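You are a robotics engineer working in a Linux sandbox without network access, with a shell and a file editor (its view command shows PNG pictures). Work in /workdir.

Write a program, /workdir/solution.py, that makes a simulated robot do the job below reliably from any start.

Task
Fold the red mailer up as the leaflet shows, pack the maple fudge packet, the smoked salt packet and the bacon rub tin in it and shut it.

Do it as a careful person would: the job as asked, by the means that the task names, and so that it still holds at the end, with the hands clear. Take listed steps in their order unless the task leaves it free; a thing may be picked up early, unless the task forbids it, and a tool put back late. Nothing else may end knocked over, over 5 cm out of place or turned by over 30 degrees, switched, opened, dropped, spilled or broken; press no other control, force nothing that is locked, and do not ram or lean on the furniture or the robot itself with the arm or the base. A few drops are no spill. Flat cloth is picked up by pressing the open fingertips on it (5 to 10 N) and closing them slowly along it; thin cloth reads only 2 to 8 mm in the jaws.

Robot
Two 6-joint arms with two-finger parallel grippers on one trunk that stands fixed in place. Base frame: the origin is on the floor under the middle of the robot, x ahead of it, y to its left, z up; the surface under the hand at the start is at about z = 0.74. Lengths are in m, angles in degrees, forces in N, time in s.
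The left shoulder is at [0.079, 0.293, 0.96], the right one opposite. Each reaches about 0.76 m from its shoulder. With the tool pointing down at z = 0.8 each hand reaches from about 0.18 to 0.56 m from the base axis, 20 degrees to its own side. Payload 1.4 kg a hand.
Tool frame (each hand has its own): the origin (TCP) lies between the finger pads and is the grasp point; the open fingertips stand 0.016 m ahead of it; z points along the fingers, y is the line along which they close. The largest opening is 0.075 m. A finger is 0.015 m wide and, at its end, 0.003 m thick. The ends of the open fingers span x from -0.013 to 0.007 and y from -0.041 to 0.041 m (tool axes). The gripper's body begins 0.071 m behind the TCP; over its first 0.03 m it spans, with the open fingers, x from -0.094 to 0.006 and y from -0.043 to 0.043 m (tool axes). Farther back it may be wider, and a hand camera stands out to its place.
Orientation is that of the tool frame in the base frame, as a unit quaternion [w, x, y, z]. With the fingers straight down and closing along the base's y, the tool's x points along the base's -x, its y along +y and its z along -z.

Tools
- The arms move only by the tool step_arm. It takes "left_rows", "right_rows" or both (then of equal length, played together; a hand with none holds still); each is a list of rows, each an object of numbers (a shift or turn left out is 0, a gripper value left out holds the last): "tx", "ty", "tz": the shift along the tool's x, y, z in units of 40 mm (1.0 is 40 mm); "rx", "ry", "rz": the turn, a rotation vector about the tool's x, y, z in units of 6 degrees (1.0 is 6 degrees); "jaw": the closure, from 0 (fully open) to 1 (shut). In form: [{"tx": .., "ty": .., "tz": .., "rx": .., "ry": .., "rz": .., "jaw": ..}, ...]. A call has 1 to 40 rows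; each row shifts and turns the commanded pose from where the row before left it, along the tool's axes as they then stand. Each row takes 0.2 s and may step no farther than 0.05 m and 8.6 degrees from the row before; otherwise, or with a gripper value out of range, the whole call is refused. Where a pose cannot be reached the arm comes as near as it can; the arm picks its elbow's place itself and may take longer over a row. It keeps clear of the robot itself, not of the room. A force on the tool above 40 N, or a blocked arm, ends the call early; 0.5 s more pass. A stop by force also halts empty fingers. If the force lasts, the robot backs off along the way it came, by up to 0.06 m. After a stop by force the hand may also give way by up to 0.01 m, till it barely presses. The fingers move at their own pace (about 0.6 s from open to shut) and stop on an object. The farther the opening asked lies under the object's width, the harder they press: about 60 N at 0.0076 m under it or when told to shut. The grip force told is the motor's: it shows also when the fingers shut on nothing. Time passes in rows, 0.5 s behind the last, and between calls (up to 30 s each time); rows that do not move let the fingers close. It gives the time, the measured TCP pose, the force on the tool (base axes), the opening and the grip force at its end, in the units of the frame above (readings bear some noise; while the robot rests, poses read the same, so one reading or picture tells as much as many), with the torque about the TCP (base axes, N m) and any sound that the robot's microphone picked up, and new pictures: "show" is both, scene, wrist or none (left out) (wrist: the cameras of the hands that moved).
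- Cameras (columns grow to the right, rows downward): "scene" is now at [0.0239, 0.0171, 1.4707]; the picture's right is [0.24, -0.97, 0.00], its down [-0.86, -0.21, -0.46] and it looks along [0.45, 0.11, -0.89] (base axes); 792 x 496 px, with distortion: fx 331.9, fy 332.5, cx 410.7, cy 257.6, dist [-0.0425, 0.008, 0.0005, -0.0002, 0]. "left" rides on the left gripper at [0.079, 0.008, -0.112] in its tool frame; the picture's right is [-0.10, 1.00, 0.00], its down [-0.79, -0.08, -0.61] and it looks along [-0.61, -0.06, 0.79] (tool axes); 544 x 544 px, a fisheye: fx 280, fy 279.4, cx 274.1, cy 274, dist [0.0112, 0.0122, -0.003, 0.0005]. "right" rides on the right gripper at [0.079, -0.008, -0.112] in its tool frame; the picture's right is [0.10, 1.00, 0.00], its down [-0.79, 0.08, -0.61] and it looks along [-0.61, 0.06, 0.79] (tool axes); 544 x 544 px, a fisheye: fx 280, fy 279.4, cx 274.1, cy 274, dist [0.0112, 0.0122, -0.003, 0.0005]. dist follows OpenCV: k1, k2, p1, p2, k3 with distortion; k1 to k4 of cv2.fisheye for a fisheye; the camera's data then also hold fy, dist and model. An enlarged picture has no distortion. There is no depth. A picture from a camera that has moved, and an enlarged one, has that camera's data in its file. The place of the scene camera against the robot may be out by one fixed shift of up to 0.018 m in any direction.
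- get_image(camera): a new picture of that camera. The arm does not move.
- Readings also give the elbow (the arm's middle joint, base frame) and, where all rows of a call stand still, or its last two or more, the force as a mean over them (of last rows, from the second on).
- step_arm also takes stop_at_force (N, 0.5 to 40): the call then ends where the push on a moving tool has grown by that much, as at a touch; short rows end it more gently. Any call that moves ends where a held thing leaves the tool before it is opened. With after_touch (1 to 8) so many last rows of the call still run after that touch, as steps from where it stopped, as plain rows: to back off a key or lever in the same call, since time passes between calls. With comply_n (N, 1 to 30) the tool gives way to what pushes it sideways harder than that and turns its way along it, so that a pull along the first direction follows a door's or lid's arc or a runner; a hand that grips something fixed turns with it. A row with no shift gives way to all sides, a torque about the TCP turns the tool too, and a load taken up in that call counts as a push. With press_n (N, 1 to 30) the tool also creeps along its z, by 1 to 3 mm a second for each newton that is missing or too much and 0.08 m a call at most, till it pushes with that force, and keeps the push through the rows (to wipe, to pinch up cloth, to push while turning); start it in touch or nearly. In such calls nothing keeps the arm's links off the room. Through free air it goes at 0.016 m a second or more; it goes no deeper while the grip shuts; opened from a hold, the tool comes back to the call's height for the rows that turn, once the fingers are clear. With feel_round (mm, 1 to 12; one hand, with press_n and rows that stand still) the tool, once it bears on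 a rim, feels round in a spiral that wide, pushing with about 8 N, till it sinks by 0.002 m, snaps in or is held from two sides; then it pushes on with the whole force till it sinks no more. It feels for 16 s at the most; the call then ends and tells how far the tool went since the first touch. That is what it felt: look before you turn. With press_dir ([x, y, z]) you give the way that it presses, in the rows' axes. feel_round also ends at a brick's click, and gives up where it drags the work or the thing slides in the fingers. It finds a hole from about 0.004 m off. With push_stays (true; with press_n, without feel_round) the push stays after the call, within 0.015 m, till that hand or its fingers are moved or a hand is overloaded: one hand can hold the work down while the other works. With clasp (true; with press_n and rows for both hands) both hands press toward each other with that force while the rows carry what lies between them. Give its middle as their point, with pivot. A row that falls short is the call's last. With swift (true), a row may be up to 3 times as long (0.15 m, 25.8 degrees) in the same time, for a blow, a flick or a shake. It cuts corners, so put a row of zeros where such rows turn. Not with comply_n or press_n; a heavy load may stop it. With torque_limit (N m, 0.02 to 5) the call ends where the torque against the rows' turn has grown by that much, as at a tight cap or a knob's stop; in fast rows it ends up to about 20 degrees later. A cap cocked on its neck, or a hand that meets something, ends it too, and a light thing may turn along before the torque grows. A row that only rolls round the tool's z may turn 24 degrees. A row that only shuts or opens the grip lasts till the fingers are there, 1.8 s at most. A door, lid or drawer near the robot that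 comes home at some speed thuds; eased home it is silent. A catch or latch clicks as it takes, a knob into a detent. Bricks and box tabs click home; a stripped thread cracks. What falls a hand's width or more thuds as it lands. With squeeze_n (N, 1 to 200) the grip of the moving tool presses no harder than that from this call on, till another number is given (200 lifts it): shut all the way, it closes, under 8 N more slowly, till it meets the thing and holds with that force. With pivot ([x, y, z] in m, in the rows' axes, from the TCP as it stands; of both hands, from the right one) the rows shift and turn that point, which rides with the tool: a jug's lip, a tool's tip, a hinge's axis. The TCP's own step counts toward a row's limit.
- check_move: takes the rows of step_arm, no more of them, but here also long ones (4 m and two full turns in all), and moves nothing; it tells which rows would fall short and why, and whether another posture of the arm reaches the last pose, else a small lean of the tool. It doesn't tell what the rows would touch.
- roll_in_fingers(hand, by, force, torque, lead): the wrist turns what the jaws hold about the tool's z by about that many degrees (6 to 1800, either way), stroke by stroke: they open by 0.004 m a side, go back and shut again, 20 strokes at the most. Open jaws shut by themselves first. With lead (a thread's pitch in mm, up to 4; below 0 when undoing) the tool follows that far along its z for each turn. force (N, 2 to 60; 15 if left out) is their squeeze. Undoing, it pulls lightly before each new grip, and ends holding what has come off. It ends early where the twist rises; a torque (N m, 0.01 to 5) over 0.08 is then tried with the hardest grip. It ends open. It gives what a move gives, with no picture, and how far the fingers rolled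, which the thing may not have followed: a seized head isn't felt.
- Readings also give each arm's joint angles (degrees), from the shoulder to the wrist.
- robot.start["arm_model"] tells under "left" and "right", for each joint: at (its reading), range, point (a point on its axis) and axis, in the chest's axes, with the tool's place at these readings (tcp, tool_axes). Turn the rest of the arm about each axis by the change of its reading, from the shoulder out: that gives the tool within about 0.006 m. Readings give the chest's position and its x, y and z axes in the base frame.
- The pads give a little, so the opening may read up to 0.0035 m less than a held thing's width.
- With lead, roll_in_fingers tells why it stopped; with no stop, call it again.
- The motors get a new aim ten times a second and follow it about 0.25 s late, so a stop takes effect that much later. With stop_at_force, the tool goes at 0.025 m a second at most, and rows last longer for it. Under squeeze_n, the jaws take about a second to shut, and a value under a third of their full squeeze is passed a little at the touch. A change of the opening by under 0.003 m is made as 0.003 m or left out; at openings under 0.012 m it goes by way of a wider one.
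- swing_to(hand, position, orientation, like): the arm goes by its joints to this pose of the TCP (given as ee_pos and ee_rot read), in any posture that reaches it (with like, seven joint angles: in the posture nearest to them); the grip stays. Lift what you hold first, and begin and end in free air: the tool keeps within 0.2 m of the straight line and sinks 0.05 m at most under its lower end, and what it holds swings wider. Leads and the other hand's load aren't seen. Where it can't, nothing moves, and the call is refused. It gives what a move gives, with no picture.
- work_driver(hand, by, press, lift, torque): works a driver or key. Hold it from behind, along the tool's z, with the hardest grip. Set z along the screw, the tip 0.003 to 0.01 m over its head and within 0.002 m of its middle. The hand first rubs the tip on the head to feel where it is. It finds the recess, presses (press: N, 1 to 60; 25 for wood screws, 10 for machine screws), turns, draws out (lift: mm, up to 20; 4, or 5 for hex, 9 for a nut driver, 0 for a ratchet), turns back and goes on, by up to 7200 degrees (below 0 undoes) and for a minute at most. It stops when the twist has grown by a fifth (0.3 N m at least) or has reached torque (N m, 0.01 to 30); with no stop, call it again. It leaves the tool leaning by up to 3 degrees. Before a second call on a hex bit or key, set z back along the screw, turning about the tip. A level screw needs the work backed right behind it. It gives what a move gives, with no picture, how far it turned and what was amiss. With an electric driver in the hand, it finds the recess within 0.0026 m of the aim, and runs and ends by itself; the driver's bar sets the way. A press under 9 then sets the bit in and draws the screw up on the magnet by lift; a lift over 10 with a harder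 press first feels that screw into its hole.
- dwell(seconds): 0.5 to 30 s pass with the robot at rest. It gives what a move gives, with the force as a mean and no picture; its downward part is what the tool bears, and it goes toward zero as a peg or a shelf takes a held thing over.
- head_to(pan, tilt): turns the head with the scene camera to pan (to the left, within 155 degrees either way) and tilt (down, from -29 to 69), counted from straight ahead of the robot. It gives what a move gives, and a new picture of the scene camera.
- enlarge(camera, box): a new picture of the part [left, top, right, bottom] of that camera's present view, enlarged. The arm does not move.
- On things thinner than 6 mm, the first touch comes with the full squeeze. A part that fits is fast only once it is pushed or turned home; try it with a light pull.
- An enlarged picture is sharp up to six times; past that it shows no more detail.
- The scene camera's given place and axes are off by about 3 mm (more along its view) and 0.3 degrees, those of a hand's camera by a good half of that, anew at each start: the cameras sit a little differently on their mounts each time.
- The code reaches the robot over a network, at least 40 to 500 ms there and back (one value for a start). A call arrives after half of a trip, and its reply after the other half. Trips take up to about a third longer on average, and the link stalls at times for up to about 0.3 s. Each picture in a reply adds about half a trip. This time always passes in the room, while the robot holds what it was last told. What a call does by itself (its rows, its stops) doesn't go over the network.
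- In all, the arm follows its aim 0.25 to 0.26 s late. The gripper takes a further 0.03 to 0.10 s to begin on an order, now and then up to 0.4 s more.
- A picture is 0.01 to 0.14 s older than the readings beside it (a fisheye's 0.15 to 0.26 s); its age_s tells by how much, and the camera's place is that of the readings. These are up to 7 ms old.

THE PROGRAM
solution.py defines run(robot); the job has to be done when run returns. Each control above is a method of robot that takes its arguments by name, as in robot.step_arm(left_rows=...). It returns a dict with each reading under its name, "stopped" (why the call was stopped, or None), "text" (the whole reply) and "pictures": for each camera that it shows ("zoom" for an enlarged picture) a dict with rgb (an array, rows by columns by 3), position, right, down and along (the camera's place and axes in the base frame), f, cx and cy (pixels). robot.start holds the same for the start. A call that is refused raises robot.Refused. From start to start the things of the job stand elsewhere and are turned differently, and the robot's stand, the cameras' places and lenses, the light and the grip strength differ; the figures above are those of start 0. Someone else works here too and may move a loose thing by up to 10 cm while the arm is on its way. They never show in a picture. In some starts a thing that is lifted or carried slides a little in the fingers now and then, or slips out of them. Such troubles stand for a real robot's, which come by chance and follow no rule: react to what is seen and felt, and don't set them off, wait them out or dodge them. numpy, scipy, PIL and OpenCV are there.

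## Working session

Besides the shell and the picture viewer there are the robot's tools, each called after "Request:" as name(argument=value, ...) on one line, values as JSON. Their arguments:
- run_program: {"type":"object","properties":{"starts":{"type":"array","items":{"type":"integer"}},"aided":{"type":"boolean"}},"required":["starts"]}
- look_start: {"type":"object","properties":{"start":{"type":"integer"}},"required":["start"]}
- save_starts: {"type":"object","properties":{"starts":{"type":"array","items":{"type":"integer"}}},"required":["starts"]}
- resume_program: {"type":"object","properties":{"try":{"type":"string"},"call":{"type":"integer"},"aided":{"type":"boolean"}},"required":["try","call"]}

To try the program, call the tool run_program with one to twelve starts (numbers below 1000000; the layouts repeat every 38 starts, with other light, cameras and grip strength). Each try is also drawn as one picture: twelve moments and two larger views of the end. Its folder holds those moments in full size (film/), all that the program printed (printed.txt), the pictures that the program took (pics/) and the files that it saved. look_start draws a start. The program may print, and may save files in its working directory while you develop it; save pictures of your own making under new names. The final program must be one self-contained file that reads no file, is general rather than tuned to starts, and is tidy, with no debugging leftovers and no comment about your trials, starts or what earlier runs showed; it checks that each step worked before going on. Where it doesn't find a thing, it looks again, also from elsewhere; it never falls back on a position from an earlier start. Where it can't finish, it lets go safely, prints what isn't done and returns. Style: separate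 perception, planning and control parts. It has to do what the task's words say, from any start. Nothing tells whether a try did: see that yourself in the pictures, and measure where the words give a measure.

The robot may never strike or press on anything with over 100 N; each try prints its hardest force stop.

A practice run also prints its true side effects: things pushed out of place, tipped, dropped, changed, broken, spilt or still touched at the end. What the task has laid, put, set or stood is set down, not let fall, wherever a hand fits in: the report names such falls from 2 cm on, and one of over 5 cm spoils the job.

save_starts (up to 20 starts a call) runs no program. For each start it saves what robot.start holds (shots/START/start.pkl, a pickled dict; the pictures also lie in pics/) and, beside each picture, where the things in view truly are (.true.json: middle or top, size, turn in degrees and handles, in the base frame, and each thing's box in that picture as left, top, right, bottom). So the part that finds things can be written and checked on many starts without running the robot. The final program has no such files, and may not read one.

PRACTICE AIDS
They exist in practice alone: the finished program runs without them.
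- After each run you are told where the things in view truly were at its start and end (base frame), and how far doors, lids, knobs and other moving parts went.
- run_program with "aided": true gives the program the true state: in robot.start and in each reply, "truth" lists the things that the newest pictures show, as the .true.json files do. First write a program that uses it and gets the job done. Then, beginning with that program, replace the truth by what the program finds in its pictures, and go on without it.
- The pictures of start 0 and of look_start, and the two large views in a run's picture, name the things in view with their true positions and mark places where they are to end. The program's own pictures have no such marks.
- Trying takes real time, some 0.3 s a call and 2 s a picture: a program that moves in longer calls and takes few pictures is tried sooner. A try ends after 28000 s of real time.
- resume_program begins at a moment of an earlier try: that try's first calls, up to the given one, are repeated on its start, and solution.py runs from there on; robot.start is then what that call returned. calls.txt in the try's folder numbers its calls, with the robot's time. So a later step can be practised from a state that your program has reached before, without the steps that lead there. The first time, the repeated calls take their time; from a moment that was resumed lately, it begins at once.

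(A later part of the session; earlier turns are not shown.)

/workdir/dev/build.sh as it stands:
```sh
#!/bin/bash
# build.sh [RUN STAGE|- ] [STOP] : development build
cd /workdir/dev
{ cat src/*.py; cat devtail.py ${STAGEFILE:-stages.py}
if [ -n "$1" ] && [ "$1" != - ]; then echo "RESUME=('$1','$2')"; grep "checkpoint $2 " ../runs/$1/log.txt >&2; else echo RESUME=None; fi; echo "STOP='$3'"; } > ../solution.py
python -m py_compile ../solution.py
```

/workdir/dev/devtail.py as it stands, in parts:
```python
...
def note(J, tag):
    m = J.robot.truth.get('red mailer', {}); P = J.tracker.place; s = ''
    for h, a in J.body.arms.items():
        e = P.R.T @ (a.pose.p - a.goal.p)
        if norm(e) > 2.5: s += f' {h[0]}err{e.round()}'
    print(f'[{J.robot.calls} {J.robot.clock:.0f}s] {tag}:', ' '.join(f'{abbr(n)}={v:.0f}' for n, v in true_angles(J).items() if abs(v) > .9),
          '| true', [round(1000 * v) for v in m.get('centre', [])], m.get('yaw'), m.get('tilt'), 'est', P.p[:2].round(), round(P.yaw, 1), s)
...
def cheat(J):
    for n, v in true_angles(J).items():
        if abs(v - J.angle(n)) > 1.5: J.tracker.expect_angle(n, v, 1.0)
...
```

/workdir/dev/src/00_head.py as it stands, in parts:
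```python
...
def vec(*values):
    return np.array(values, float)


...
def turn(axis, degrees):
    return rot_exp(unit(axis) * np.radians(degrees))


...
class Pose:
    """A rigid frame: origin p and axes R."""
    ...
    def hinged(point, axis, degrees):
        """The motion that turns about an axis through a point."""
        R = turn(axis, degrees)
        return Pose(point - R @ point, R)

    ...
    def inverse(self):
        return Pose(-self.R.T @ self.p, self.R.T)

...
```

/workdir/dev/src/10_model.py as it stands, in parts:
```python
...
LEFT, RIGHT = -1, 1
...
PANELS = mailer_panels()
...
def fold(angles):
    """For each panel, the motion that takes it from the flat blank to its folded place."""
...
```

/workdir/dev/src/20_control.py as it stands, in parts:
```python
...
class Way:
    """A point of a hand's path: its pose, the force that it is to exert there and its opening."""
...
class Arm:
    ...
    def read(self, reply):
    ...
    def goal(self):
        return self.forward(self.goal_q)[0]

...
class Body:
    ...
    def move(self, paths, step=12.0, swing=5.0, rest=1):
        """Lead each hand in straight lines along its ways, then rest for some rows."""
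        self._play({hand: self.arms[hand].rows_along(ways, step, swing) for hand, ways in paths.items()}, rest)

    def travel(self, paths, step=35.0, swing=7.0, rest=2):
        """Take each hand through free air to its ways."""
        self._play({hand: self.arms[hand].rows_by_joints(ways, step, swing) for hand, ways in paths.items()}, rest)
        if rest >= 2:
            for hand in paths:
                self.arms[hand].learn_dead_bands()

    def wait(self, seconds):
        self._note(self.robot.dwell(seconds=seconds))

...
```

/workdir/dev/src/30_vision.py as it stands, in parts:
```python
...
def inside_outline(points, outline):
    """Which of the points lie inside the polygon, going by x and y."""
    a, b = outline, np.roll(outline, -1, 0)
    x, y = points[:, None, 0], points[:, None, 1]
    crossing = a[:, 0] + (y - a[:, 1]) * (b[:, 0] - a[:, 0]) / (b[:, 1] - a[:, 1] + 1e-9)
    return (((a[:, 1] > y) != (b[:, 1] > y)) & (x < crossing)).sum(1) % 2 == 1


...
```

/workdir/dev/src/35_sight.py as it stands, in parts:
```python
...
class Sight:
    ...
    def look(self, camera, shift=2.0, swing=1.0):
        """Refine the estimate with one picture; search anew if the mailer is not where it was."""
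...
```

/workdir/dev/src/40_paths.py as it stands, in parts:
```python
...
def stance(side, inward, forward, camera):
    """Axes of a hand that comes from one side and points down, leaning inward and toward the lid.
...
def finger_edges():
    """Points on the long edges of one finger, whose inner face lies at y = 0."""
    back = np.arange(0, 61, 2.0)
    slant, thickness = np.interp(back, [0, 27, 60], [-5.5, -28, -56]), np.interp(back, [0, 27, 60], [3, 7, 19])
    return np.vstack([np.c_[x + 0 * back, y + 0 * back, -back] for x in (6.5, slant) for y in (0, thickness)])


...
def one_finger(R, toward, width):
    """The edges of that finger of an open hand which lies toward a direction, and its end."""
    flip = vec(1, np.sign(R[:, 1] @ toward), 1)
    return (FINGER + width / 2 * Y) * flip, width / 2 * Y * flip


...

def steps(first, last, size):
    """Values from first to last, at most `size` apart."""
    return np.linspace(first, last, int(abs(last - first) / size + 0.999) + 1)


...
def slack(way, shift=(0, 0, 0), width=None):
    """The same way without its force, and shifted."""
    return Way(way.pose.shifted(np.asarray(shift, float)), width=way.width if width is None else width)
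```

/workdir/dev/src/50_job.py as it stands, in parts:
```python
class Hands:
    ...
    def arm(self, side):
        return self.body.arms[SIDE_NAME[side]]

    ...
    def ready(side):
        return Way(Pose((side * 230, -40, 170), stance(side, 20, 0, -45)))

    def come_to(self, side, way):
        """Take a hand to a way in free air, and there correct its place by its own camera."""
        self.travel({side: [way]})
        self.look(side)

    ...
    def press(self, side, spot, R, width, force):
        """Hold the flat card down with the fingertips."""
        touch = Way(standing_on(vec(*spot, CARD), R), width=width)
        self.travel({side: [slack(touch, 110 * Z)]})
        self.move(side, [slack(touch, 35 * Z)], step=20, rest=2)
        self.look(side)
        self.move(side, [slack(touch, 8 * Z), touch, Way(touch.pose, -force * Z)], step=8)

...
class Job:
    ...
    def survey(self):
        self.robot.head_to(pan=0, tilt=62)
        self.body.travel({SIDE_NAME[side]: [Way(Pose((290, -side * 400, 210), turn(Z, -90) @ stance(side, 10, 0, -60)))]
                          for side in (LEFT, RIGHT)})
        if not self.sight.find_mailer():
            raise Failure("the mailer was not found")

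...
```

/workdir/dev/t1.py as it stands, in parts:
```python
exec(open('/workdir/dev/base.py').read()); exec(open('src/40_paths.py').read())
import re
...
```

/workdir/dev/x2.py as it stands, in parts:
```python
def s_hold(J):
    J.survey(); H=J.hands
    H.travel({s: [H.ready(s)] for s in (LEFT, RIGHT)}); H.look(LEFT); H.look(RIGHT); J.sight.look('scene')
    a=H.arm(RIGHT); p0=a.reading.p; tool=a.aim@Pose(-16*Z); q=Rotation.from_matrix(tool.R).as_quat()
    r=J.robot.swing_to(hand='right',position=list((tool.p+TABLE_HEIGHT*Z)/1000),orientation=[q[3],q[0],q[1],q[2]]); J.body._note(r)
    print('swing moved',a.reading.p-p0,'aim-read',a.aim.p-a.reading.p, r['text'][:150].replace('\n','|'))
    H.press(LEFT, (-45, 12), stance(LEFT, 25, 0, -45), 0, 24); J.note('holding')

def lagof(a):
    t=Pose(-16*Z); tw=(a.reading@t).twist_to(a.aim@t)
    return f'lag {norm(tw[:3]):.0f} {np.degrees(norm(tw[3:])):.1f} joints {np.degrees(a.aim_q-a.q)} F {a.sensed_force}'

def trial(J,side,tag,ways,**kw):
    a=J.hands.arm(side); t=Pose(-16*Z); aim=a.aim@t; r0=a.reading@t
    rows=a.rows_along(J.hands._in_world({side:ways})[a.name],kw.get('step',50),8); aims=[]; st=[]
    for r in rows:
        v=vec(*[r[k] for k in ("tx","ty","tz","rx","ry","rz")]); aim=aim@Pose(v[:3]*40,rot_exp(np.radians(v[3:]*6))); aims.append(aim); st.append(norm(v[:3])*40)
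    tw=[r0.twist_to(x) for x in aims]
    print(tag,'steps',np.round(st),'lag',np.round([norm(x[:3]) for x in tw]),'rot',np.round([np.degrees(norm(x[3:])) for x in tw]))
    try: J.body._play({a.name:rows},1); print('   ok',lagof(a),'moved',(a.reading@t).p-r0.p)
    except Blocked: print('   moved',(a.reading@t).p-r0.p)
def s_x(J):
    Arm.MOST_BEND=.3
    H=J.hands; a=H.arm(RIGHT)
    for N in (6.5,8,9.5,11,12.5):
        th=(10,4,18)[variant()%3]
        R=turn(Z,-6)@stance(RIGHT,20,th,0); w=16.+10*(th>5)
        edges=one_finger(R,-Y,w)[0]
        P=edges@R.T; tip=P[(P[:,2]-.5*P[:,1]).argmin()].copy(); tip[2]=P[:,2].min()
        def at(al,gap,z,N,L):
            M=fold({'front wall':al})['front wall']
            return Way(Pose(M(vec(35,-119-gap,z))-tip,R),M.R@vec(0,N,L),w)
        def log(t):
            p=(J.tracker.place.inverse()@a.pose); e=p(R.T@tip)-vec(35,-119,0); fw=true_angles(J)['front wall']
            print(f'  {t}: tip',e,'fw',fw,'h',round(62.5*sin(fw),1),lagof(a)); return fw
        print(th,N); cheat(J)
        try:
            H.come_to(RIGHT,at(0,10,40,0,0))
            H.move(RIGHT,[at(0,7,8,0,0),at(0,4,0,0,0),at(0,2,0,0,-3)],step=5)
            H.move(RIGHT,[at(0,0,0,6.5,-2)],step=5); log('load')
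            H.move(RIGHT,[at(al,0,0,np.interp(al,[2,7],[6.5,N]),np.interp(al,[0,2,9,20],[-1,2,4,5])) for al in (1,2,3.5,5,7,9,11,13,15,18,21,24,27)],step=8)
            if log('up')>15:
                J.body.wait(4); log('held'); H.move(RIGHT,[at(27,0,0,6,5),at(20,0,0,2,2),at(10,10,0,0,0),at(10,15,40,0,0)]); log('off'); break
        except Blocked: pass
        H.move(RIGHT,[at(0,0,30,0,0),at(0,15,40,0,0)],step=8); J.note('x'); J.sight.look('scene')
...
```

```bash
cd /workdir; tail -n +3 runs/025_*/log.txt | cut -c1-170
```

```text
==> runs/025_start110/log.txt <==
=== checkpoint s_hold call 13
18 6.5
  load: tip [ 1.6  2.2 -0.3] fw 0.0 h 0.0 lag 44 8.6 joints [-1.   0.7 -1.9 -6.9  1.8 -2. ] F [-10.1  -4.5   4.4]
  up: tip [-16.4  72.6  69.1] fw 0.0 h 0.0 lag 16 1.7 joints [-0.4 -1.2 -1.4  1.3  0.7 -0.7] F [-1.2  0.3 -5.7]
[19 34s] x:  | true [429, -13, 741] -75.0 0 est [440. -12.] -76.1  lerr[-7. -5. -6.] rerr[2. 4. 2.]
18 8
  load: tip [0.6 3.9 2.4] fw 0.0 h 0.0 lag 44 8.1 joints [-0.9  1.  -2.4 -6.2  1.9 -1.7] F [-8.9 -3.4  4.1]
  up: tip [-16.5  81.1  74.5] fw 0.0 h 0.0 lag 17 1.7 joints [-0.4 -1.3 -1.4  1.3  0.7 -0.6] F [-1.   0.1 -4.6]
[26 47s] x:  | true [429, -13, 741] -75.0 0 est [440. -13.] -75.9  lerr[-7. -6. -6.] rerr[3. 2. 1.]
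18 9.5
  load: tip [-9.1 34.7 16.1] fw 0.0 h 0.0 lag 12 2.7 joints [-0.6  0.7 -0.1 -2.6  1.1 -1.3] F [-3.6 -0.7  1.7]
  up: tip [-16.2  87.2  78.5] fw 0.0 h 0.0 lag 17 1.7 joints [-0.5 -1.2 -1.4  1.3  0.7 -0.6] F [-1.6  0.4 -4.6]
[33 59s] x:  | true [430, -13, 741] -75.0 0 est [440. -13.] -75.8  lerr[-7. -6. -6.] rerr[3. 3. 0.]
18 11
  load: tip [-9.2 36.6 16.9] fw 0.0 h 0.0 lag 11 2.0 joints [-0.5  0.7 -0.7 -1.5  1.  -0.8] F [-3.3 -1.2  0.8]
  up: tip [-17.4  96.6  85. ] fw 0.0 h 0.0 lag 17 1.7 joints [-0.5 -1.4 -1.2  1.3  0.6 -0.7] F [-1.   0.4 -4.3]
[40 72s] x:  | true [430, -13, 741] -75.0 0 est [440. -13.] -75.7  lerr[-7. -5. -6.] rerr[4. 1. 0.]
18 12.5
  load: tip [-8.7 35.8 16.6] fw 0.0 h 0.0 lag 12 2.6 joints [-0.4  0.7 -0.2 -2.6  1.1 -1. ] F [-3.4 -1.7  1.7]
  up: tip [-16.3 103.2  90.1] fw 0.0 h 0.0 lag 18 1.8 joints [-0.4 -1.3 -1.4  1.3  0.7 -0.6] F [-0.9 -0.3 -5.5]
[47 85s] x:  | true [430, -13, 741] -75.0 0 est [440. -13.] -75.7  lerr[-6. -6. -6.] rerr[ 5.  0. -0.]
=== checkpoint s_x call 48
[48 85s] end:  | true [430, -13, 741] -75.0 0 est [439. -13.] -75.6  lerr[-6. -6. -6.] rerr[ 5.  0. -0.]

==> runs/025_start34/log.txt <==
=== checkpoint s_hold call 13
10 6.5
  load: tip [ 3.8 -0.7 -0.7] fw 0.0 h 0.0 lag 51 9.9 joints [-0.9  0.8 -2.6 -7.3  2.5 -2.2] F [-12.9  -5.4   5.1]
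  up: tip [-13.1  75.6  61.6] fw 0.0 h 0.0 lag 18 1.7 joints [-0.3 -1.4 -1.4  1.2  0.4 -0.5] F [-1.1  0.1 -4.6]
[19 30s] x:  | true [429, -13, 741] -76.0 0 est [441. -12.] -76.2  lerr[-6. -5. -5.] rerr[2. 4. 0.]
10 8
  load: tip [ 1.1 -0.3  0.4] fw 0.0 h 0.0 lag 52 10.1 joints [-0.9  0.5 -2.3 -7.6  2.4 -2.1] F [-11.8  -4.5   3.9]
  up: tip [-14.4  85.4  66.5] fw 0.0 h 0.0 lag 18 1.8 joints [-0.3 -1.4 -1.6  1.6  0.9 -0.6] F [-1.1  0.7 -5.1]
[26 42s] x:  | true [429, -13, 741] -76.0 0 est [441. -13.] -76.1  lerr[-6. -5. -5.] rerr[ 5.  3. -0.]
10 9.5
  load: tip [ 0.9 -0.6 -0.8] fw 0.0 h 0.0 lag 53 10.2 joints [-1.   0.4 -2.4 -7.4  2.2 -2.1] F [-12.7  -4.6   3.7]
  up: tip [-17.3  95.2  72.1] fw 0.0 h 0.0 lag 19 2.1 joints [-0.5 -1.8 -1.   1.2  0.7 -0.9] F [-2.   0.8 -4.9]
[33 53s] x:  | true [429, -13, 741] -76.0 0 est [441. -13.] -76.0  lerr[-6. -5. -5.] rerr[5. 2. 0.]
10 11
  load: tip [ 1.5 -0.6 -0.5] fw 0.0 h 0.0 lag 52 10.0 joints [-1.   0.5 -2.4 -7.5  1.8 -1.9] F [-11.1  -4.8   3.4]
  up: tip [-17.6 103.1  77. ] fw 0.0 h 0.0 lag 19 2.0 joints [-0.5 -1.7 -1.   1.   0.7 -0.8] F [-1.4  0.9 -4.6]
[40 64s] x:  | true [429, -13, 741] -76.0 0 est [440. -13.] -76.0  lerr[-5. -5. -5.] rerr[5. 3. 0.]
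10 12.5
  load: tip [ 0.1 -0.6  0.3] fw 0.0 h 0.0 lag 52 10.0 joints [-0.8  0.7 -2.6 -7.4  2.2 -1.9] F [-11.3  -4.3   4.5]
  up: tip [-18.  111.8  84.4] fw 0.0 h 0.0 lag 17 2.0 joints [-0.3 -1.5 -0.9  0.8  1.  -0.5] F [-1.3 -0.4 -4.4]
[47 76s] x:  | true [429, -13, 741] -75.0 0 est [441. -13.] -75.8  lerr[-5. -6. -5.] rerr[6. 1. 0.]
=== checkpoint s_x call 48
[48 76s] end:  | true [429, -13, 741] -75.0 0 est [440. -13.] -75.7  lerr[-5. -6. -5.] rerr[6. 1. 0.]

==> runs/025_start55/log.txt <==
=== checkpoint s_hold call 13
4 6.5
  load: tip [-0.9  4.2  2.6] fw 0.0 h 0.0 lag 44 8.4 joints [-1.5  0.9 -2.  -5.8  3.7 -2.3] F [-11.2  -2.6   3.7]
  up: tip [-21.2  65.7  53.2] fw 0.0 h 0.0 lag 20 2.2 joints [-0.5 -1.7 -1.2  1.1  0.8 -0.7] F [-1.5  0.9 -4.6]
[19 33s] x:  | true [456, 2, 741] -93.0 0 est [465.   8.] -92.0  lerr[ 0. -7. -6.] rerr[ 5.  2. -2.]
4 8
  load: tip [-9.3 38.3 12.6] fw 0.0 h 0.0 lag 10 1.7 joints [-0.2  1.2 -1.  -1.1  1.1 -1. ] F [-5.4 -2.9  2.5]
  up: tip [-22.5  74.1  56.5] fw 0.0 h 0.0 lag 21 2.2 joints [-0.5 -1.7 -1.1  1.   0.8 -0.7] F [-1.7  0.4 -5.2]
[26 45s] x:  | true [456, 2, 741] -93.0 0 est [466.   8.] -92.3  lerr[ 0. -7. -6.] rerr[ 5.  2. -3.]
4 9.5
  load: tip [-1.3  3.4  2.3] fw 0.0 h 0.0 lag 43 8.4 joints [-1.4  1.  -1.9 -5.8  3.9 -2.4] F [-10.2  -2.9   3.9]
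  up: tip [-23.4  83.1  59.7] fw 0.0 h 0.0 lag 21 1.9 joints [-0.5 -1.7 -1.4  1.6  0.6 -1. ] F [-1.   1.  -4.5]
[33 57s] x:  | true [456, 2, 741] -93.0 0 est [466.   9.] -92.1  lerr[ 1. -7. -6.] rerr[ 6.  2. -4.]
4 11
  load: tip [-9.6 37.5 11.2] fw 0.0 h 0.0 lag 9 1.6 joints [-0.2  1.  -0.8 -1.   1.  -1. ] F [-5.6 -3.3  1.6]
  up: tip [-23.2  91.4  62.9] fw 0.0 h 0.0 lag 20 1.9 joints [-0.4 -1.7 -1.3  1.4  0.7 -0.7] F [-0.3  0.1 -4. ]
[40 70s] x:  | true [457, 2, 741] -93.0 0 est [466.   9.] -92.1  lerr[ 1. -7. -6.] rerr[ 5.  3. -3.]
4 12.5
  load: tip [-2.5  3.4  1.7] fw 0.0 h 0.0 lag 41 7.9 joints [-1.4  0.9 -1.8 -5.4  3.7 -2.4] F [-11.7  -3.9   4.4]
  up: tip [-23.5  99.2  66.6] fw 0.0 h 0.0 lag 19 1.9 joints [-0.4 -1.7 -1.   1.   0.7 -0.6] F [-1.6  0.6 -5.3]
[47 82s] x:  | true [457, 2, 741] -93.0 0 est [466.   9.] -92.0  lerr[ 1. -7. -6.] rerr[ 4.  3. -3.]
=== checkpoint s_x call 48
[48 82s] end:  | true [457, 2, 741] -93.0 0 est [466.   9.] -92.2  lerr[ 1. -7. -6.] rerr[ 4.  3. -3.]

==> runs/025_start72/log.txt <==
=== checkpoint s_hold call 13
4 6.5
  load: tip [-2.9 47.3 13.5] fw 0.0 h 0.0 lag 9 1.7 joints [ 0.1  1.  -0.7 -1.5  1.  -0.3] F [-3.9 -0.6  0.9]
  up: tip [-15.1  79.5  58.4] fw 0.0 h 0.0 lag 19 2.0 joints [-0.5 -1.7 -1.1  1.2  0.5 -1. ] F [-1.4  0.5 -4.9]
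[19 29s] x:  | true [429, -13, 741] -75.0 0 est [443. -14.] -76.4  lerr[-4. -3. -3.] rerr[ 3.  2. -0.]
4 8
  load: tip [ 1.7  4.  -0.6] fw 0.0 h 0.0 lag 51 9.9 joints [-0.8  0.5 -2.6 -7.   2.  -1.9] F [-12.   -5.1   4.2]
  up: tip [-17.1  88.9  64.1] fw 0.0 h 0.0 lag 18 2.1 joints [-0.4 -1.6 -1.   0.9  0.9 -0.6] F [ 0.   0.5 -4.6]
[26 40s] x:  | true [429, -13, 741] -75.0 0 est [442. -15.] -76.2  lerr[-4. -3. -4.]
4 9.5
  load: tip [-8.4 43.7 13.1] fw 0.0 h 0.0 lag 12 2.0 joints [-0.5  0.8 -0.8 -1.5  0.9 -0.7] F [-4.2 -1.8  1.6]
  up: tip [-16.7  98.5  66.5] fw 0.0 h 0.0 lag 20 1.8 joints [-0.5 -1.8 -1.4  1.8  0.6 -0.7] F [-1.1  0.3 -5. ]
[33 51s] x:  | true [429, -13, 741] -75.0 0 est [441. -15.] -76.2  lerr[-4. -3. -4.]
4 11
  load: tip [-8.1 44.8 11.3] fw 0.0 h 0.0 lag 10 1.8 joints [-0.4  0.4 -0.8 -1.   0.8 -0.6] F [-4.2 -1.7  1.5]
  up: tip [-15.8 107.9  71.6] fw 0.0 h 0.0 lag 19 2.0 joints [-0.3 -1.7 -1.   1.1  0.7 -0.6] F [-1.5  1.  -4.7]
[40 62s] x:  | true [429, -13, 741] -75.0 0 est [441. -14.] -76.1  lerr[-4. -3. -4.] rerr[ 2.  3. -1.]
4 12.5
  load: tip [-9.  45.  15.9] fw 0.0 h 0.0 lag 10 1.9 joints [-0.6  0.7 -0.1 -2.1  0.7 -1. ] F [-3.7 -2.8  1.4]
  up: tip [-15.8 111.6  73.3] fw 0.0 h 0.0 lag 19 1.9 joints [-0.4 -1.7 -1.   1.   0.5 -0.7] F [-1.8  0.2 -4. ]
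[47 73s] x:  | true [429, -13, 741] -75.0 0 est [441. -14.] -76.0  lerr[-4. -3. -4.] rerr[ 1.  2. -3.]
=== checkpoint s_x call 48
[48 73s] end:  | true [429, -13, 741] -75.0 0 est [441. -14.] -75.8  lerr[-4. -3. -4.] rerr[ 1.  2. -3.]
```

```bash
cd /workdir/dev; sed -i 's/turn(Z,-6)/turn(Z,8)/; s/H.move(RIGHT,\[at(0,0,0,6.5,-2)\],step=5)/H.move(RIGHT,[at(0,0,0,3,-3),at(0,0,0,6.5,-3)],step=5)/' x2.py; STAGEFILE=x2.py ./build.sh 025_start34 s_hold
```

```text
=== checkpoint s_hold call 13
```

Request:
resume_program(try="025_start34", call=13, aided=true)

```text
start 34: the program ran to its end; ended at 75 s after 35 calls; force stops 1, the hardest at 40 N; side effects: gift box is still touched; picture: runs/026_start34/film.png
truly, at the start (base frame, m): red mailer middle [0.429, -0.013, 0.741], turned -76.0 degrees; maple fudge packet middle [0.623, 0.214, 0.749], turned -144.0 degrees; red mailer inside top [0.433, -0.012, 0.743], turned -76.0 degrees; smoked salt packet middle [0.537, 0.332, 0.749], turned 117.0 degrees; bacon rub tin middle [0.362, -0.271, 0.749], turned -15.0 degrees; red mailer left front ear middle [0.315, 0.082, 0.741], turned to -0.0 degrees (shut 90.0, open 0.0); red mailer left inner wall middle [0.379, 0.18, 0.741], turned to 0.0 degrees (shut 90.0, open 0.0); red mailer left wall top middle [0.388, 0.147, 0.741], turned to 0.0 degrees (shut 90.0, open 0.0); red mailer left outer wall middle [0.396, 0.113, 0.741], turned to -0.0 degrees (shut 90.0, open 0.0); red mailer front wall middle [0.344, -0.035, 0.741], turned to 0.0 degrees (shut 90.0, open 0.0); red mailer right front ear middle [0.375, -0.151, 0.741], turned to -0.0 degrees (shut 90.0, open 0.0); red mailer left back ear middle [0.483, 0.125, 0.741], turned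 to 0.0 degrees (shut 90.0, open 0.0); red mailer right outer wall middle [0.461, -0.139, 0.741], turned to -0.0 degrees (shut 90.0, open 0.0); red mailer right wall top middle [0.47, -0.172, 0.741], turned to 0.0 degrees (shut 90.0, open 0.0); red mailer back wall middle [0.514, 0.009, 0.741], turned to -0.0 degrees (shut 90.0, open 0.0); red mailer left lid wing middle [0.57, 0.138, 0.741], turned to 0.0 degrees (shut 90.0, open 0.0)
truly, at the end (base frame, m): red mailer middle [0.442, -0.009, 0.741], turned -71.0 degrees; maple fudge packet middle [0.623, 0.214, 0.749], turned -144.0 degrees; red mailer inside top [0.446, -0.007, 0.743], turned -71.0 degrees; smoked salt packet middle [0.537, 0.332, 0.749], turned 117.0 degrees; bacon rub tin middle [0.362, -0.271, 0.749], turned -15.0 degrees; red mailer left outer wall middle [0.399, 0.114, 0.742], turned to 0.1 degrees (shut 90.0, open 0.0); red mailer front wall middle [0.359, -0.038, 0.742], turned to 1.2 degrees (shut 90.0, open 0.0); red mailer back wall middle [0.525, 0.021, 0.741], turned to -0.0 degrees (shut 90.0, open 0.0); red mailer left back ear middle [0.484, 0.133, 0.742], turned to 0.1 degrees (shut 90.0, open 0.0); red mailer left front ear middle [0.321, 0.076, 0.742], turned to 0.0 degrees (shut 90.0, open 0.0); red mailer left wall top middle [0.387, 0.147, 0.742], turned to -0.0 degrees (shut 90.0, open 0.0); red mailer right front ear middle [0.4, -0.15, 0.742], turned to -0.0 degrees (shut 90.0, open 0.0); red mailer left inner wall middle [0.376, 0.179, 0.742], turned to -0.0 degrees (shut 90.0, open 0.0); red mailer lid middle [0.607, 0.049, 0.742], turned to 0.1 degrees (shut 90.0, open 0.0); red mailer right outer wall middle [0.485, -0.131, 0.742], turned to 0.1 degrees (shut 90.0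, open 0.0); red mailer left lid wing middle [0.57, 0.153, 0.742], turned to 0.1 degrees (shut 90.0, open 0.0)
truly, parts that move: red mailer left front ear turns from 90 (shut) to 0 (open) degrees: -0 at the start, -0 to -0 on the way, 0 at the end; red mailer left inner wall turns from 90 (shut) to 0 (open) degrees: 0 at the start, 0 to 0 on the way, -0 at the end; red mailer left wall top turns from 90 (shut) to 0 (open) degrees: 0 at the start, -0.1 to 0 on the way, -0 at the end; red mailer left outer wall turns from 90 (shut) to 0 (open) degrees: -0 at the start, -0 to 0.7 on the way, 0.1 at the end; red mailer front wall turns from 90 (shut) to 0 (open) degrees: 0 at the start, 0 to 1.2 on the way, 1.2 at the end; red mailer right front ear turns from 90 (shut) to 0 (open) degrees: -0 at the start, -0 to -0 on the way, -0 at the end; red mailer left back ear turns from 90 (shut) to 0 (open) degrees: 0 at the start, 0 to 0.1 on the way, 0.1 at the end; red mailer right outer wall turns from 90 (shut) to 0 (open) degrees: -0 at the start, -0 to 0.3 on the way, 0.1 at the end
```

```bash
cd /workdir; cat runs/026_*/log.txt | cut -c1-150
```

```text
10 6.5
  load: tip [ 2.9  1.1 -0.5] fw 0.0 h 0.0 lag 48 9.5 joints [-1.   0.8 -2.  -7.4  2.6 -2.1] F [-12.5  -4.9   5.7]
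  up: tip [-13.9  76.5  59.7] fw 0.2 h 0.2 lag 18 2.0 joints [-0.4 -1.4 -1.2  1.   0.7 -0.6] F [-2.   1.2 -4.4]
[19 30s] x:  | true [429, -13, 741] -75.0 0 est [441. -12.] -76.1  lerr[-6. -5. -5.] rerr[ 3.  5. -0.]
10 8
  load: tip [ 1.4  0.9 -0.5] fw 0.0 h 0.0 lag 48 9.3 joints [-1.   0.7 -2.4 -6.7  2.2 -2.1] F [-10.5  -4.4   2.8]
  up: tip [-15.2  86.1  64.8] fw 0.0 h 0.0 lag 18 1.9 joints [-0.5 -1.4 -1.5  1.5  0.7 -0.9] F [-2.   1.2 -4.5]
[26 42s] x:  | true [430, -13, 741] -75.0 0 est [441. -14.] -76.1  lerr[-6. -5. -5.] rerr[ 5.  2. -1.]
10 9.5
  load: tip [ 1.2  0.4 -0.5] fw 0.0 h 0.0 lag 50 9.6 joints [-1.   0.8 -2.5 -7.   2.  -2.2] F [-11.4  -4.8   3.8]
  up: tip [-15.8  96.6  71.3] fw 0.4 h 0.4 lag 19 2.0 joints [-0.6 -1.4 -1.2  1.1  0.5 -0.9] F [-0.8  1.  -4. ]
[33 53s] x:  | true [431, -12, 741] -75.0 0 est [441. -13.] -75.8  lerr[-5. -5. -5.] rerr[ 5.  1. -1.]
10 11
  load: tip [ 1.9  0.7 -1. ] fw 0.1 h 0.1 lag 49 9.6 joints [-1.   0.7 -2.2 -7.4  1.8 -2. ] F [-11.1  -4.9   4.5]
   STOPPED 39 stopped in row 7 (left hand): the force on the tool passed its limit at 40 N (the readings are from after the stop); the commanded pose 
[40 63s] x:  | true [433, -12, 741] -74.0 0 est [442. -13.] -75.1  lerr[ 0. -3.  0.] rerr[  6. -31. -13.]
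10 12.5
  load: tip [  7.2 -39.4  -1.7] fw 0.8 h 0.9 lag 93 19.2 joints [ -1.5   0.9  -3.2 -15.4   4.2  -3.5] F [-11.6  -4.7  13.4]
  up: tip [-8.4 89.2 51.5] fw 1.2 h 1.3 lag 56 9.5 joints [-0.6 -4.1 -1.  -3.6  1.7 -2.1] F [-1.2  0.6 -5.4]
[47 75s] x: fw=1 | true [442, -9, 741] -71.0 0 est [444. -12.] -74.3  rerr[  9. -27. -13.]
=== checkpoint s_x call 48
[48 75s] end: fw=1 | true [442, -9, 741] -71.0 0 est [451.  -9.] -71.0  rerr[  7. -28. -13.]
```

```bash
cd /workdir/dev
python - <<'E'
p='src/40_paths.py';s=open(p).read()
s=s.replace("back = np.arange(0, 61, 2.0)","back = np.arange(0, 60.1, 0.5)")
s=s.replace('''def steps(first''','''def foremost_low_corner(edges, R, toward):
    """The corner of a finger's end that meets the edge of the flat card, brought down to the table."""
    points = edges @ R.T
    corner = points[(points[:, 2] - 0.5 * points @ toward).argmin()]
    return vec(*corner[:2], points[:, 2].min())


def hook(name, angles, spot, below, R, finger, toward):
    """The pose in which a finger, its end below a spot of a panel, has come level against the panel."""
    motion, (edges, end) = fold(angles)[name], finger
    origin = motion(vec(*spot, 0)) - below * Z - R @ end
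    origin[2] = max(origin[2], 1.5 - (edges @ R[2]).min())
    local, ray = motion.inverse()(edges @ R.T + origin), toward @ motion.R
    reach = -local[:, 2] / ray[2]
    return Pose(origin + toward * reach[inside_outline(local + reach[:, None] * ray, PANELS[name].outline)].min(), R)


def steps(first''')
open(p,'w').write(s)
s=open('x2.py').read()
lagof=s[s.index('def lagof'):s.index('def s_x')]
open('x3.py','w').write(lagof+'''
def s_hold(J):
    J.survey(); H=J.hands
    H.travel({s: [H.ready(s)] for s in (LEFT, RIGHT)}); H.look(LEFT); H.look(RIGHT); J.sight.look('scene')
    H.press(LEFT, (-30, 73), stance(LEFT, 20, 12, -30), 0, 21); J.note('holding')
def s_1(J):
    H=J.hands; a=H.arm(RIGHT); N=7; w=36.; hinge=PANELS['back wall']
    R0=turn(Z,6)@stance(RIGHT,10,12,0); tip=R0.T@foremost_low_corner(one_finger(R0,-Y,w)[0],R0,Y)
    def at(al,gap,z,N,L):
        M=Pose.hinged(hinge.hinge,-X,al); R=turn(-X,al*.6)@R0
        return Way(Pose(M(vec(22,-119-gap,z))-R@tip,R),M.R@vec(0,N,L),w)
    H.come_to(RIGHT,at(0,10,40,0,0))
    H.move(RIGHT,[at(0,7,8,0,0),at(0,4,0,0,0),at(0,2,0,0,-3),at(0,0,0,3,-3),at(0,0,0,N,-3)],step=5); J.note('load')
    for als in ((.4,.8,1.3,2,3,4,6),(8,10,12),(15,18,21),(24,27,30)):
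        H.move(RIGHT,[at(al,0,0,N,np.interp(al,[0,1,5],[-2,1,2.2])) for al in als],step=10); J.note('up'); print('   ',lagof(a))
    J.body.wait(6); J.note('held')
    H.move(RIGHT,[at(al,0,0,N*al/30,0) for al in (27,20,14,8,3)]+[at(0,15,8,0,0),at(0,20,50,0,0)]); J.note('down')
    H.move(LEFT,[slack(H.goal(LEFT)),slack(H.goal(LEFT),40*Z)]); cheat(J); J.sight.look('scene'); J.note('free')
STAGES=[s_hold,s_1]
''')
E
STAGEFILE=x3.py ./build.sh - -
```

```text
(no output)
```

Request:
run_program(starts=[34,22], aided=true)

```text
start 34: the program ran to its end; ended at 29 s after 19 calls; force stops 0; side effects: gift box back is still touched; picture: runs/027_start34/film.png
truly, at the start (base frame, m): red mailer middle [0.429, -0.013, 0.741], turned -76.0 degrees; maple fudge packet middle [0.623, 0.214, 0.749], turned -144.0 degrees; red mailer inside top [0.433, -0.012, 0.743], turned -76.0 degrees; smoked salt packet middle [0.537, 0.332, 0.749], turned 117.0 degrees; bacon rub tin middle [0.362, -0.271, 0.749], turned -15.0 degrees; red mailer left front ear middle [0.315, 0.082, 0.741], turned to -0.0 degrees (shut 90.0, open 0.0); red mailer left inner wall middle [0.379, 0.18, 0.741], turned to 0.0 degrees (shut 90.0, open 0.0); red mailer left wall top middle [0.388, 0.147, 0.741], turned to 0.0 degrees (shut 90.0, open 0.0); red mailer left outer wall middle [0.396, 0.113, 0.741], turned to -0.0 degrees (shut 90.0, open 0.0); red mailer front wall middle [0.344, -0.035, 0.741], turned to 0.0 degrees (shut 90.0, open 0.0); red mailer right front ear middle [0.375, -0.151, 0.741], turned to -0.0 degrees (shut 90.0, open 0.0); red mailer left back ear middle [0.483, 0.125, 0.741], turned to 0.0 degrees (shut 90.0, open 0.0); red mailer right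 outer wall middle [0.461, -0.139, 0.741], turned to -0.0 degrees (shut 90.0, open 0.0); red mailer right wall top middle [0.47, -0.172, 0.741], turned to 0.0 degrees (shut 90.0, open 0.0); red mailer back wall middle [0.514, 0.009, 0.741], turned to -0.0 degrees (shut 90.0, open 0.0); red mailer left lid wing middle [0.57, 0.138, 0.741], turned to 0.0 degrees (shut 90.0, open 0.0)
truly, at the end (base frame, m): red mailer middle [0.429, -0.013, 0.742], turned -75.0 degrees; maple fudge packet middle [0.623, 0.214, 0.749], turned -144.0 degrees; red mailer inside top [0.433, -0.012, 0.744], turned -75.0 degrees; smoked salt packet middle [0.537, 0.332, 0.749], turned 117.0 degrees; bacon rub tin middle [0.362, -0.271, 0.749], turned -15.0 degrees; red mailer back wall middle [0.515, 0.009, 0.741], turned to 0.7 degrees (shut 90.0, open 0.0); red mailer front wall middle [0.345, -0.035, 0.743], turned to 0.0 degrees (shut 90.0, open 0.0); red mailer left back ear middle [0.483, 0.125, 0.742], turned to 0.1 degrees (shut 90.0, open 0.0); red mailer lid middle [0.598, 0.031, 0.742], turned to 0.0 degrees (shut 90.0, open 0.0); red mailer left outer wall middle [0.396, 0.113, 0.742], turned to 0.0 degrees (shut 90.0, open 0.0); red mailer left lid wing middle [0.57, 0.138, 0.742], turned to 0.1 degrees (shut 90.0, open 0.0); red mailer right front ear middle [0.376, -0.151, 0.743], turned to -0.0 degrees (shut 90.0, open 0.0); red mailer left wall top middle [0.388, 0.146, 0.742], turned to -0.0 degrees (shut 90.0, open 0.0); red mailer left front ear middle [0.315, 0.081, 0.743], turned to -0.0 degrees (shut 90.0, open 0.0); red mailer right back ear middle [0.544, -0.107, 0.742], turned to 0.0 degrees (shut 90.0, open 0.0); red mailer right outer wall middle [0.462, -0.139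, 0.742], turned to 0.0 degrees (shut 90.0, open 0.0)
truly, parts that move: red mailer left front ear turns from 90 (shut) to 0 (open) degrees: -0 at the start, -0 to -0 on the way, -0 at the end; red mailer left inner wall turns from 90 (shut) to 0 (open) degrees: 0 at the start, 0 to 0 on the way, -0 at the end; red mailer left wall top turns from 90 (shut) to 0 (open) degrees: 0 at the start, 0 to 0 on the way, -0 at the end; red mailer left outer wall turns from 90 (shut) to 0 (open) degrees: -0 at the start, -0 to 1.5 on the way, 0 at the end; red mailer front wall turns from 90 (shut) to 0 (open) degrees: 0 at the start, -0.1 to 4 on the way, 0 at the end; red mailer right front ear turns from 90 (shut) to 0 (open) degrees: -0 at the start, -0 to -0 on the way, -0 at the end; red mailer left back ear turns from 90 (shut) to 0 (open) degrees: 0 at the start, 0 to 0.1 on the way, 0.1 at the end; red mailer right outer wall turns from 90 (shut) to 0 (open) degrees: -0 at the start, -0 to 1.2 on the way, 0 at the end

start 22: the program ran to its end; ended at 21 s after 13 calls; force stops 0; side effects: gift box back is still touched; picture: runs/027_start22/film.png
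truly, at the start (base frame, m): red mailer middle [0.437, 0.035, 0.741], turned -103.0 degrees; maple fudge packet middle [0.291, 0.266, 0.749], turned 17.0 degrees; red mailer inside top [0.441, 0.034, 0.743], turned -103.0 degrees; smoked salt packet middle [0.39, 0.316, 0.749], turned -140.0 degrees; bacon rub tin middle [0.286, -0.276, 0.749], turned 146.0 degrees; red mailer right front ear middle [0.325, -0.061, 0.741], turned to -0.0 degrees (shut 90.0, open 0.0); red mailer left front ear middle [0.38, 0.172, 0.741], turned to -0.0 degrees (shut 90.0, open 0.0); red mailer right outer wall middle [0.407, -0.091, 0.741], turned to -0.0 degrees (shut 90.0, open 0.0); red mailer right wall top middle [0.399, -0.125, 0.741], turned to 0.0 degrees (shut 90.0, open 0.0); red mailer right inner wall middle [0.391, -0.159, 0.741], turned to 0.0 degrees (shut 90.0, open 0.0); red mailer front wall middle [0.352, 0.055, 0.741], turned to 0.0 degrees (shut 90.0, open 0.0); red mailer left wall top middle [0.475, 0.195, 0.741], turned to 0.0 degrees (shut 90.0, open 0.0); red mailer left outer wall middle [0.467, 0.162, 0.741], turned to -0.0 degrees (shut 90.0, open 0.0); red mailer left inner wall middle [0.483, 0.229, 0.741], turned to 0.0 degrees (shut 90.0, open 0.0); red mailer right back ear middle [0.493, -0.102, 0.741], turned to 0.0 degrees (shut 90.0, open 0.0); red mailer back wall middle [0.523, 0.015, 0.741], turned to -0.0 degrees (shut 90.0, open 0.0)
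truly, at the end (base frame, m): red mailer middle [0.437, 0.035, 0.742], turned -103.0 degrees; maple fudge packet middle [0.291, 0.266, 0.749], turned 17.0 degrees; red mailer inside top [0.441, 0.034, 0.743], turned -103.0 degrees; smoked salt packet middle [0.39, 0.316, 0.749], turned -140.0 degrees; bacon rub tin middle [0.286, -0.276, 0.749], turned 146.0 degrees; red mailer back wall middle [0.523, 0.015, 0.741], turned to 0.0 degrees (shut 90.0, open 0.0); red mailer left back ear middle [0.549, 0.132, 0.741], turned to 0.0 degrees (shut 90.0, open 0.0); red mailer right front ear middle [0.325, -0.061, 0.742], turned to -0.0 degrees (shut 90.0, open 0.0); red mailer left outer wall middle [0.467, 0.162, 0.742], turned to 0.0 degrees (shut 90.0, open 0.0); red mailer lid middle [0.607, -0.005, 0.741], turned to -0.0 degrees (shut 90.0, open 0.0); red mailer front wall middle [0.352, 0.055, 0.742], turned to -0.0 degrees (shut 90.0, open 0.0); red mailer right outer wall middle [0.407, -0.091, 0.742], turned to 0.0 degrees (shut 90.0, open 0.0); red mailer left lid wing middle [0.633, 0.102, 0.742], turned to 0.0 degrees (shut 90.0, open 0.0); red mailer left wall top middle [0.475, 0.195, 0.742], turned to -0.0 degrees (shut 90.0, open 0.0); red mailer right wall top middle [0.399, -0.125, 0.742], turned to -0.0 degrees (shut 90.0, open 0.0); red mailer right back ear middle [0.493, -0.102, 0.741], turned to 0.0 degrees (shut 90.0, open 0.0)
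truly, parts that move: red mailer right front ear turns from 90 (shut) to 0 (open) degrees: -0 at the start, -0 to -0 on the way, -0 at the end; red mailer left front ear turns from 90 (shut) to 0 (open) degrees: -0 at the start, -0 to -0 on the way, -0 at the end; red mailer right outer wall turns from 90 (shut) to 0 (open) degrees: -0 at the start, -0 to -0 on the way, 0 at the end; red mailer right wall top turns from 90 (shut) to 0 (open) degrees: 0 at the start, 0 to 0 on the way, -0 at the end; red mailer right inner wall turns from 90 (shut) to 0 (open) degrees: 0 at the start, 0 to 0 on the way, 0 at the end; red mailer front wall turns from 90 (shut) to 0 (open) degrees: 0 at the start, 0 to 0 on the way, -0 at the end; red mailer left wall top turns from 90 (shut) to 0 (open) degrees: 0 at the start, 0 to 0 on the way, -0 at the end; red mailer left outer wall turns from 90 (shut) to 0 (open) degrees: -0 at the start, -0 to -0 on the way, 0 at the end
```

```bash
cd /workdir; cat runs/027_*/log.txt | cut -c1-170
```

```text
[12 18s] holding:  | true [437, 35, 742] -103.0 0 est [432.  41.] -102.5  lerr[  2. -12. -10.] rerr[-2.  0. -3.]
=== checkpoint s_hold call 12
Traceback (most recent call last):
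  File "solution.py", line 1162, in run
    f(J); checkpoint(J, f.__name__)
    ~^^^
  File "solution.py", line 1192, in s_1
    H.come_to(RIGHT,at(0,10,40,0,0))
    ~~~~~~~~~^^^^^^^^^^^^^^^^^^^^^^^
  File "solution.py", line 974, in come_to
    self.travel({side: [way]})
    ~~~~~~~~~~~^^^^^^^^^^^^^^^
  File "solution.py", line 959, in travel
    self.body.travel(self._in_world(paths))
    ~~~~~~~~~~~~~~~~^^^^^^^^^^^^^^^^^^^^^^^
  File "solution.py", line 437, in travel
    self._play({hand: self.arms[hand].rows_by_joints(ways, step, swing) for hand, ways in paths.items()}, rest)
    ~~~~~~~~~~^^^^^^^^^^^^^^^^^^^^^^^^^^^^^^^^^^^^^^^^^^^^^^^^^^^^^^^^^^^^^^^^^^^^^^^^^^^^^^^^^^^^^^^^^^^^^^^^^
  File "solution.py", line 458, in _play
    raise Blocked(f"the {hand} hand fell short")
<run_path>.Blocked: the right hand fell short
[13 20s] end:  | true [437, 35, 742] -103.0 0 est [432.  41.] -102.5  lerr[  2. -12. -10.]
[12 17s] holding:  | true [429, -13, 741] -76.0 0 est [441. -15.] -75.7  lerr[-5. -4. -5.] rerr[-3.  1. -0.]
=== checkpoint s_hold call 12
[15 23s] load:  | true [429, -13, 742] -75.0 0 est [442. -13.] -76.1  lerr[-5. -4. -4.]
[16 26s] up: fw=1 bw=4 | true [429, -13, 746] -75.0 4 est [442. -13.] -76.1  lerr[-5. -4. -4.] rerr[ 2.  1. -3.]
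    lag 75 13.5 joints [-1.2 -2.5 -3.6 -6.9  2.6 -2.9] F [-8.2 -1.6 -5.5]
[17 27s] up: low=2 fw=4 row=1 bw=10 | true [430, -13, 751] -75.0 10 est [442. -13.] -76.1  lerr[-5. -4. -4.] rerr[ 2.  1. -3.]
    lag 60 11.4 joints [-1.1  0.2 -3.4 -7.5  2.6 -2.8] F [-13.7  -5.5   0. ]
   TEXT 18 the right forearm leant on something, up to 5 N
[18 28s] up:  | true [429, -13, 742] -75.0 1 est [442. -13.] -76.1  lerr[-4. -5. -4.] rerr[-2. 24.  2.]
    lag 34 5.9 joints [-0.8  1.  -2.8 -3.8  1.1 -1.4] F [-8.  -5.4 -1.4]
Traceback (most recent call last):
  File "solution.py", line 1162, in run
    f(J); checkpoint(J, f.__name__)
    ~^^^
  File "solution.py", line 1195, in s_1
    H.move(RIGHT,[at(al,0,0,N,np.interp(al,[0,1,5],[-2,1,2.2])) for al in als],step=10); J.note('up'); print('   ',lagof(a))
    ~~~~~~^^^^^^^^^^^^^^^^^^^^^^^^^^^^^^^^^^^^^^^^^^^^^^^^^^^^^^^^^^^^^^^^^^^^^^^^^^^^^
  File "solution.py", line 956, in move
    self.body.move(self._in_world({side: ways}), **pace)
    ~~~~~~~~~~~~~~^^^^^^^^^^^^^^^^^^^^^^^^^^^^^^^^^^^^^^
  File "solution.py", line 433, in move
    self._play({hand: self.arms[hand].rows_along(ways, step, swing) for hand, ways in paths.items()}, rest)
    ~~~~~~~~~~^^^^^^^^^^^^^^^^^^^^^^^^^^^^^^^^^^^^^^^^^^^^^^^^^^^^^^^^^^^^^^^^^^^^^^^^^^^^^^^^^^^^^^^^^^^^^
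  File "solution.py", line 458, in _play
    raise Blocked(f"the {hand} hand fell short")
<run_path>.Blocked: the right hand fell short
[19 29s] end:  | true [429, -13, 742] -75.0 1 est [442. -13.] -76.1  lerr[-4. -5. -4.]
```

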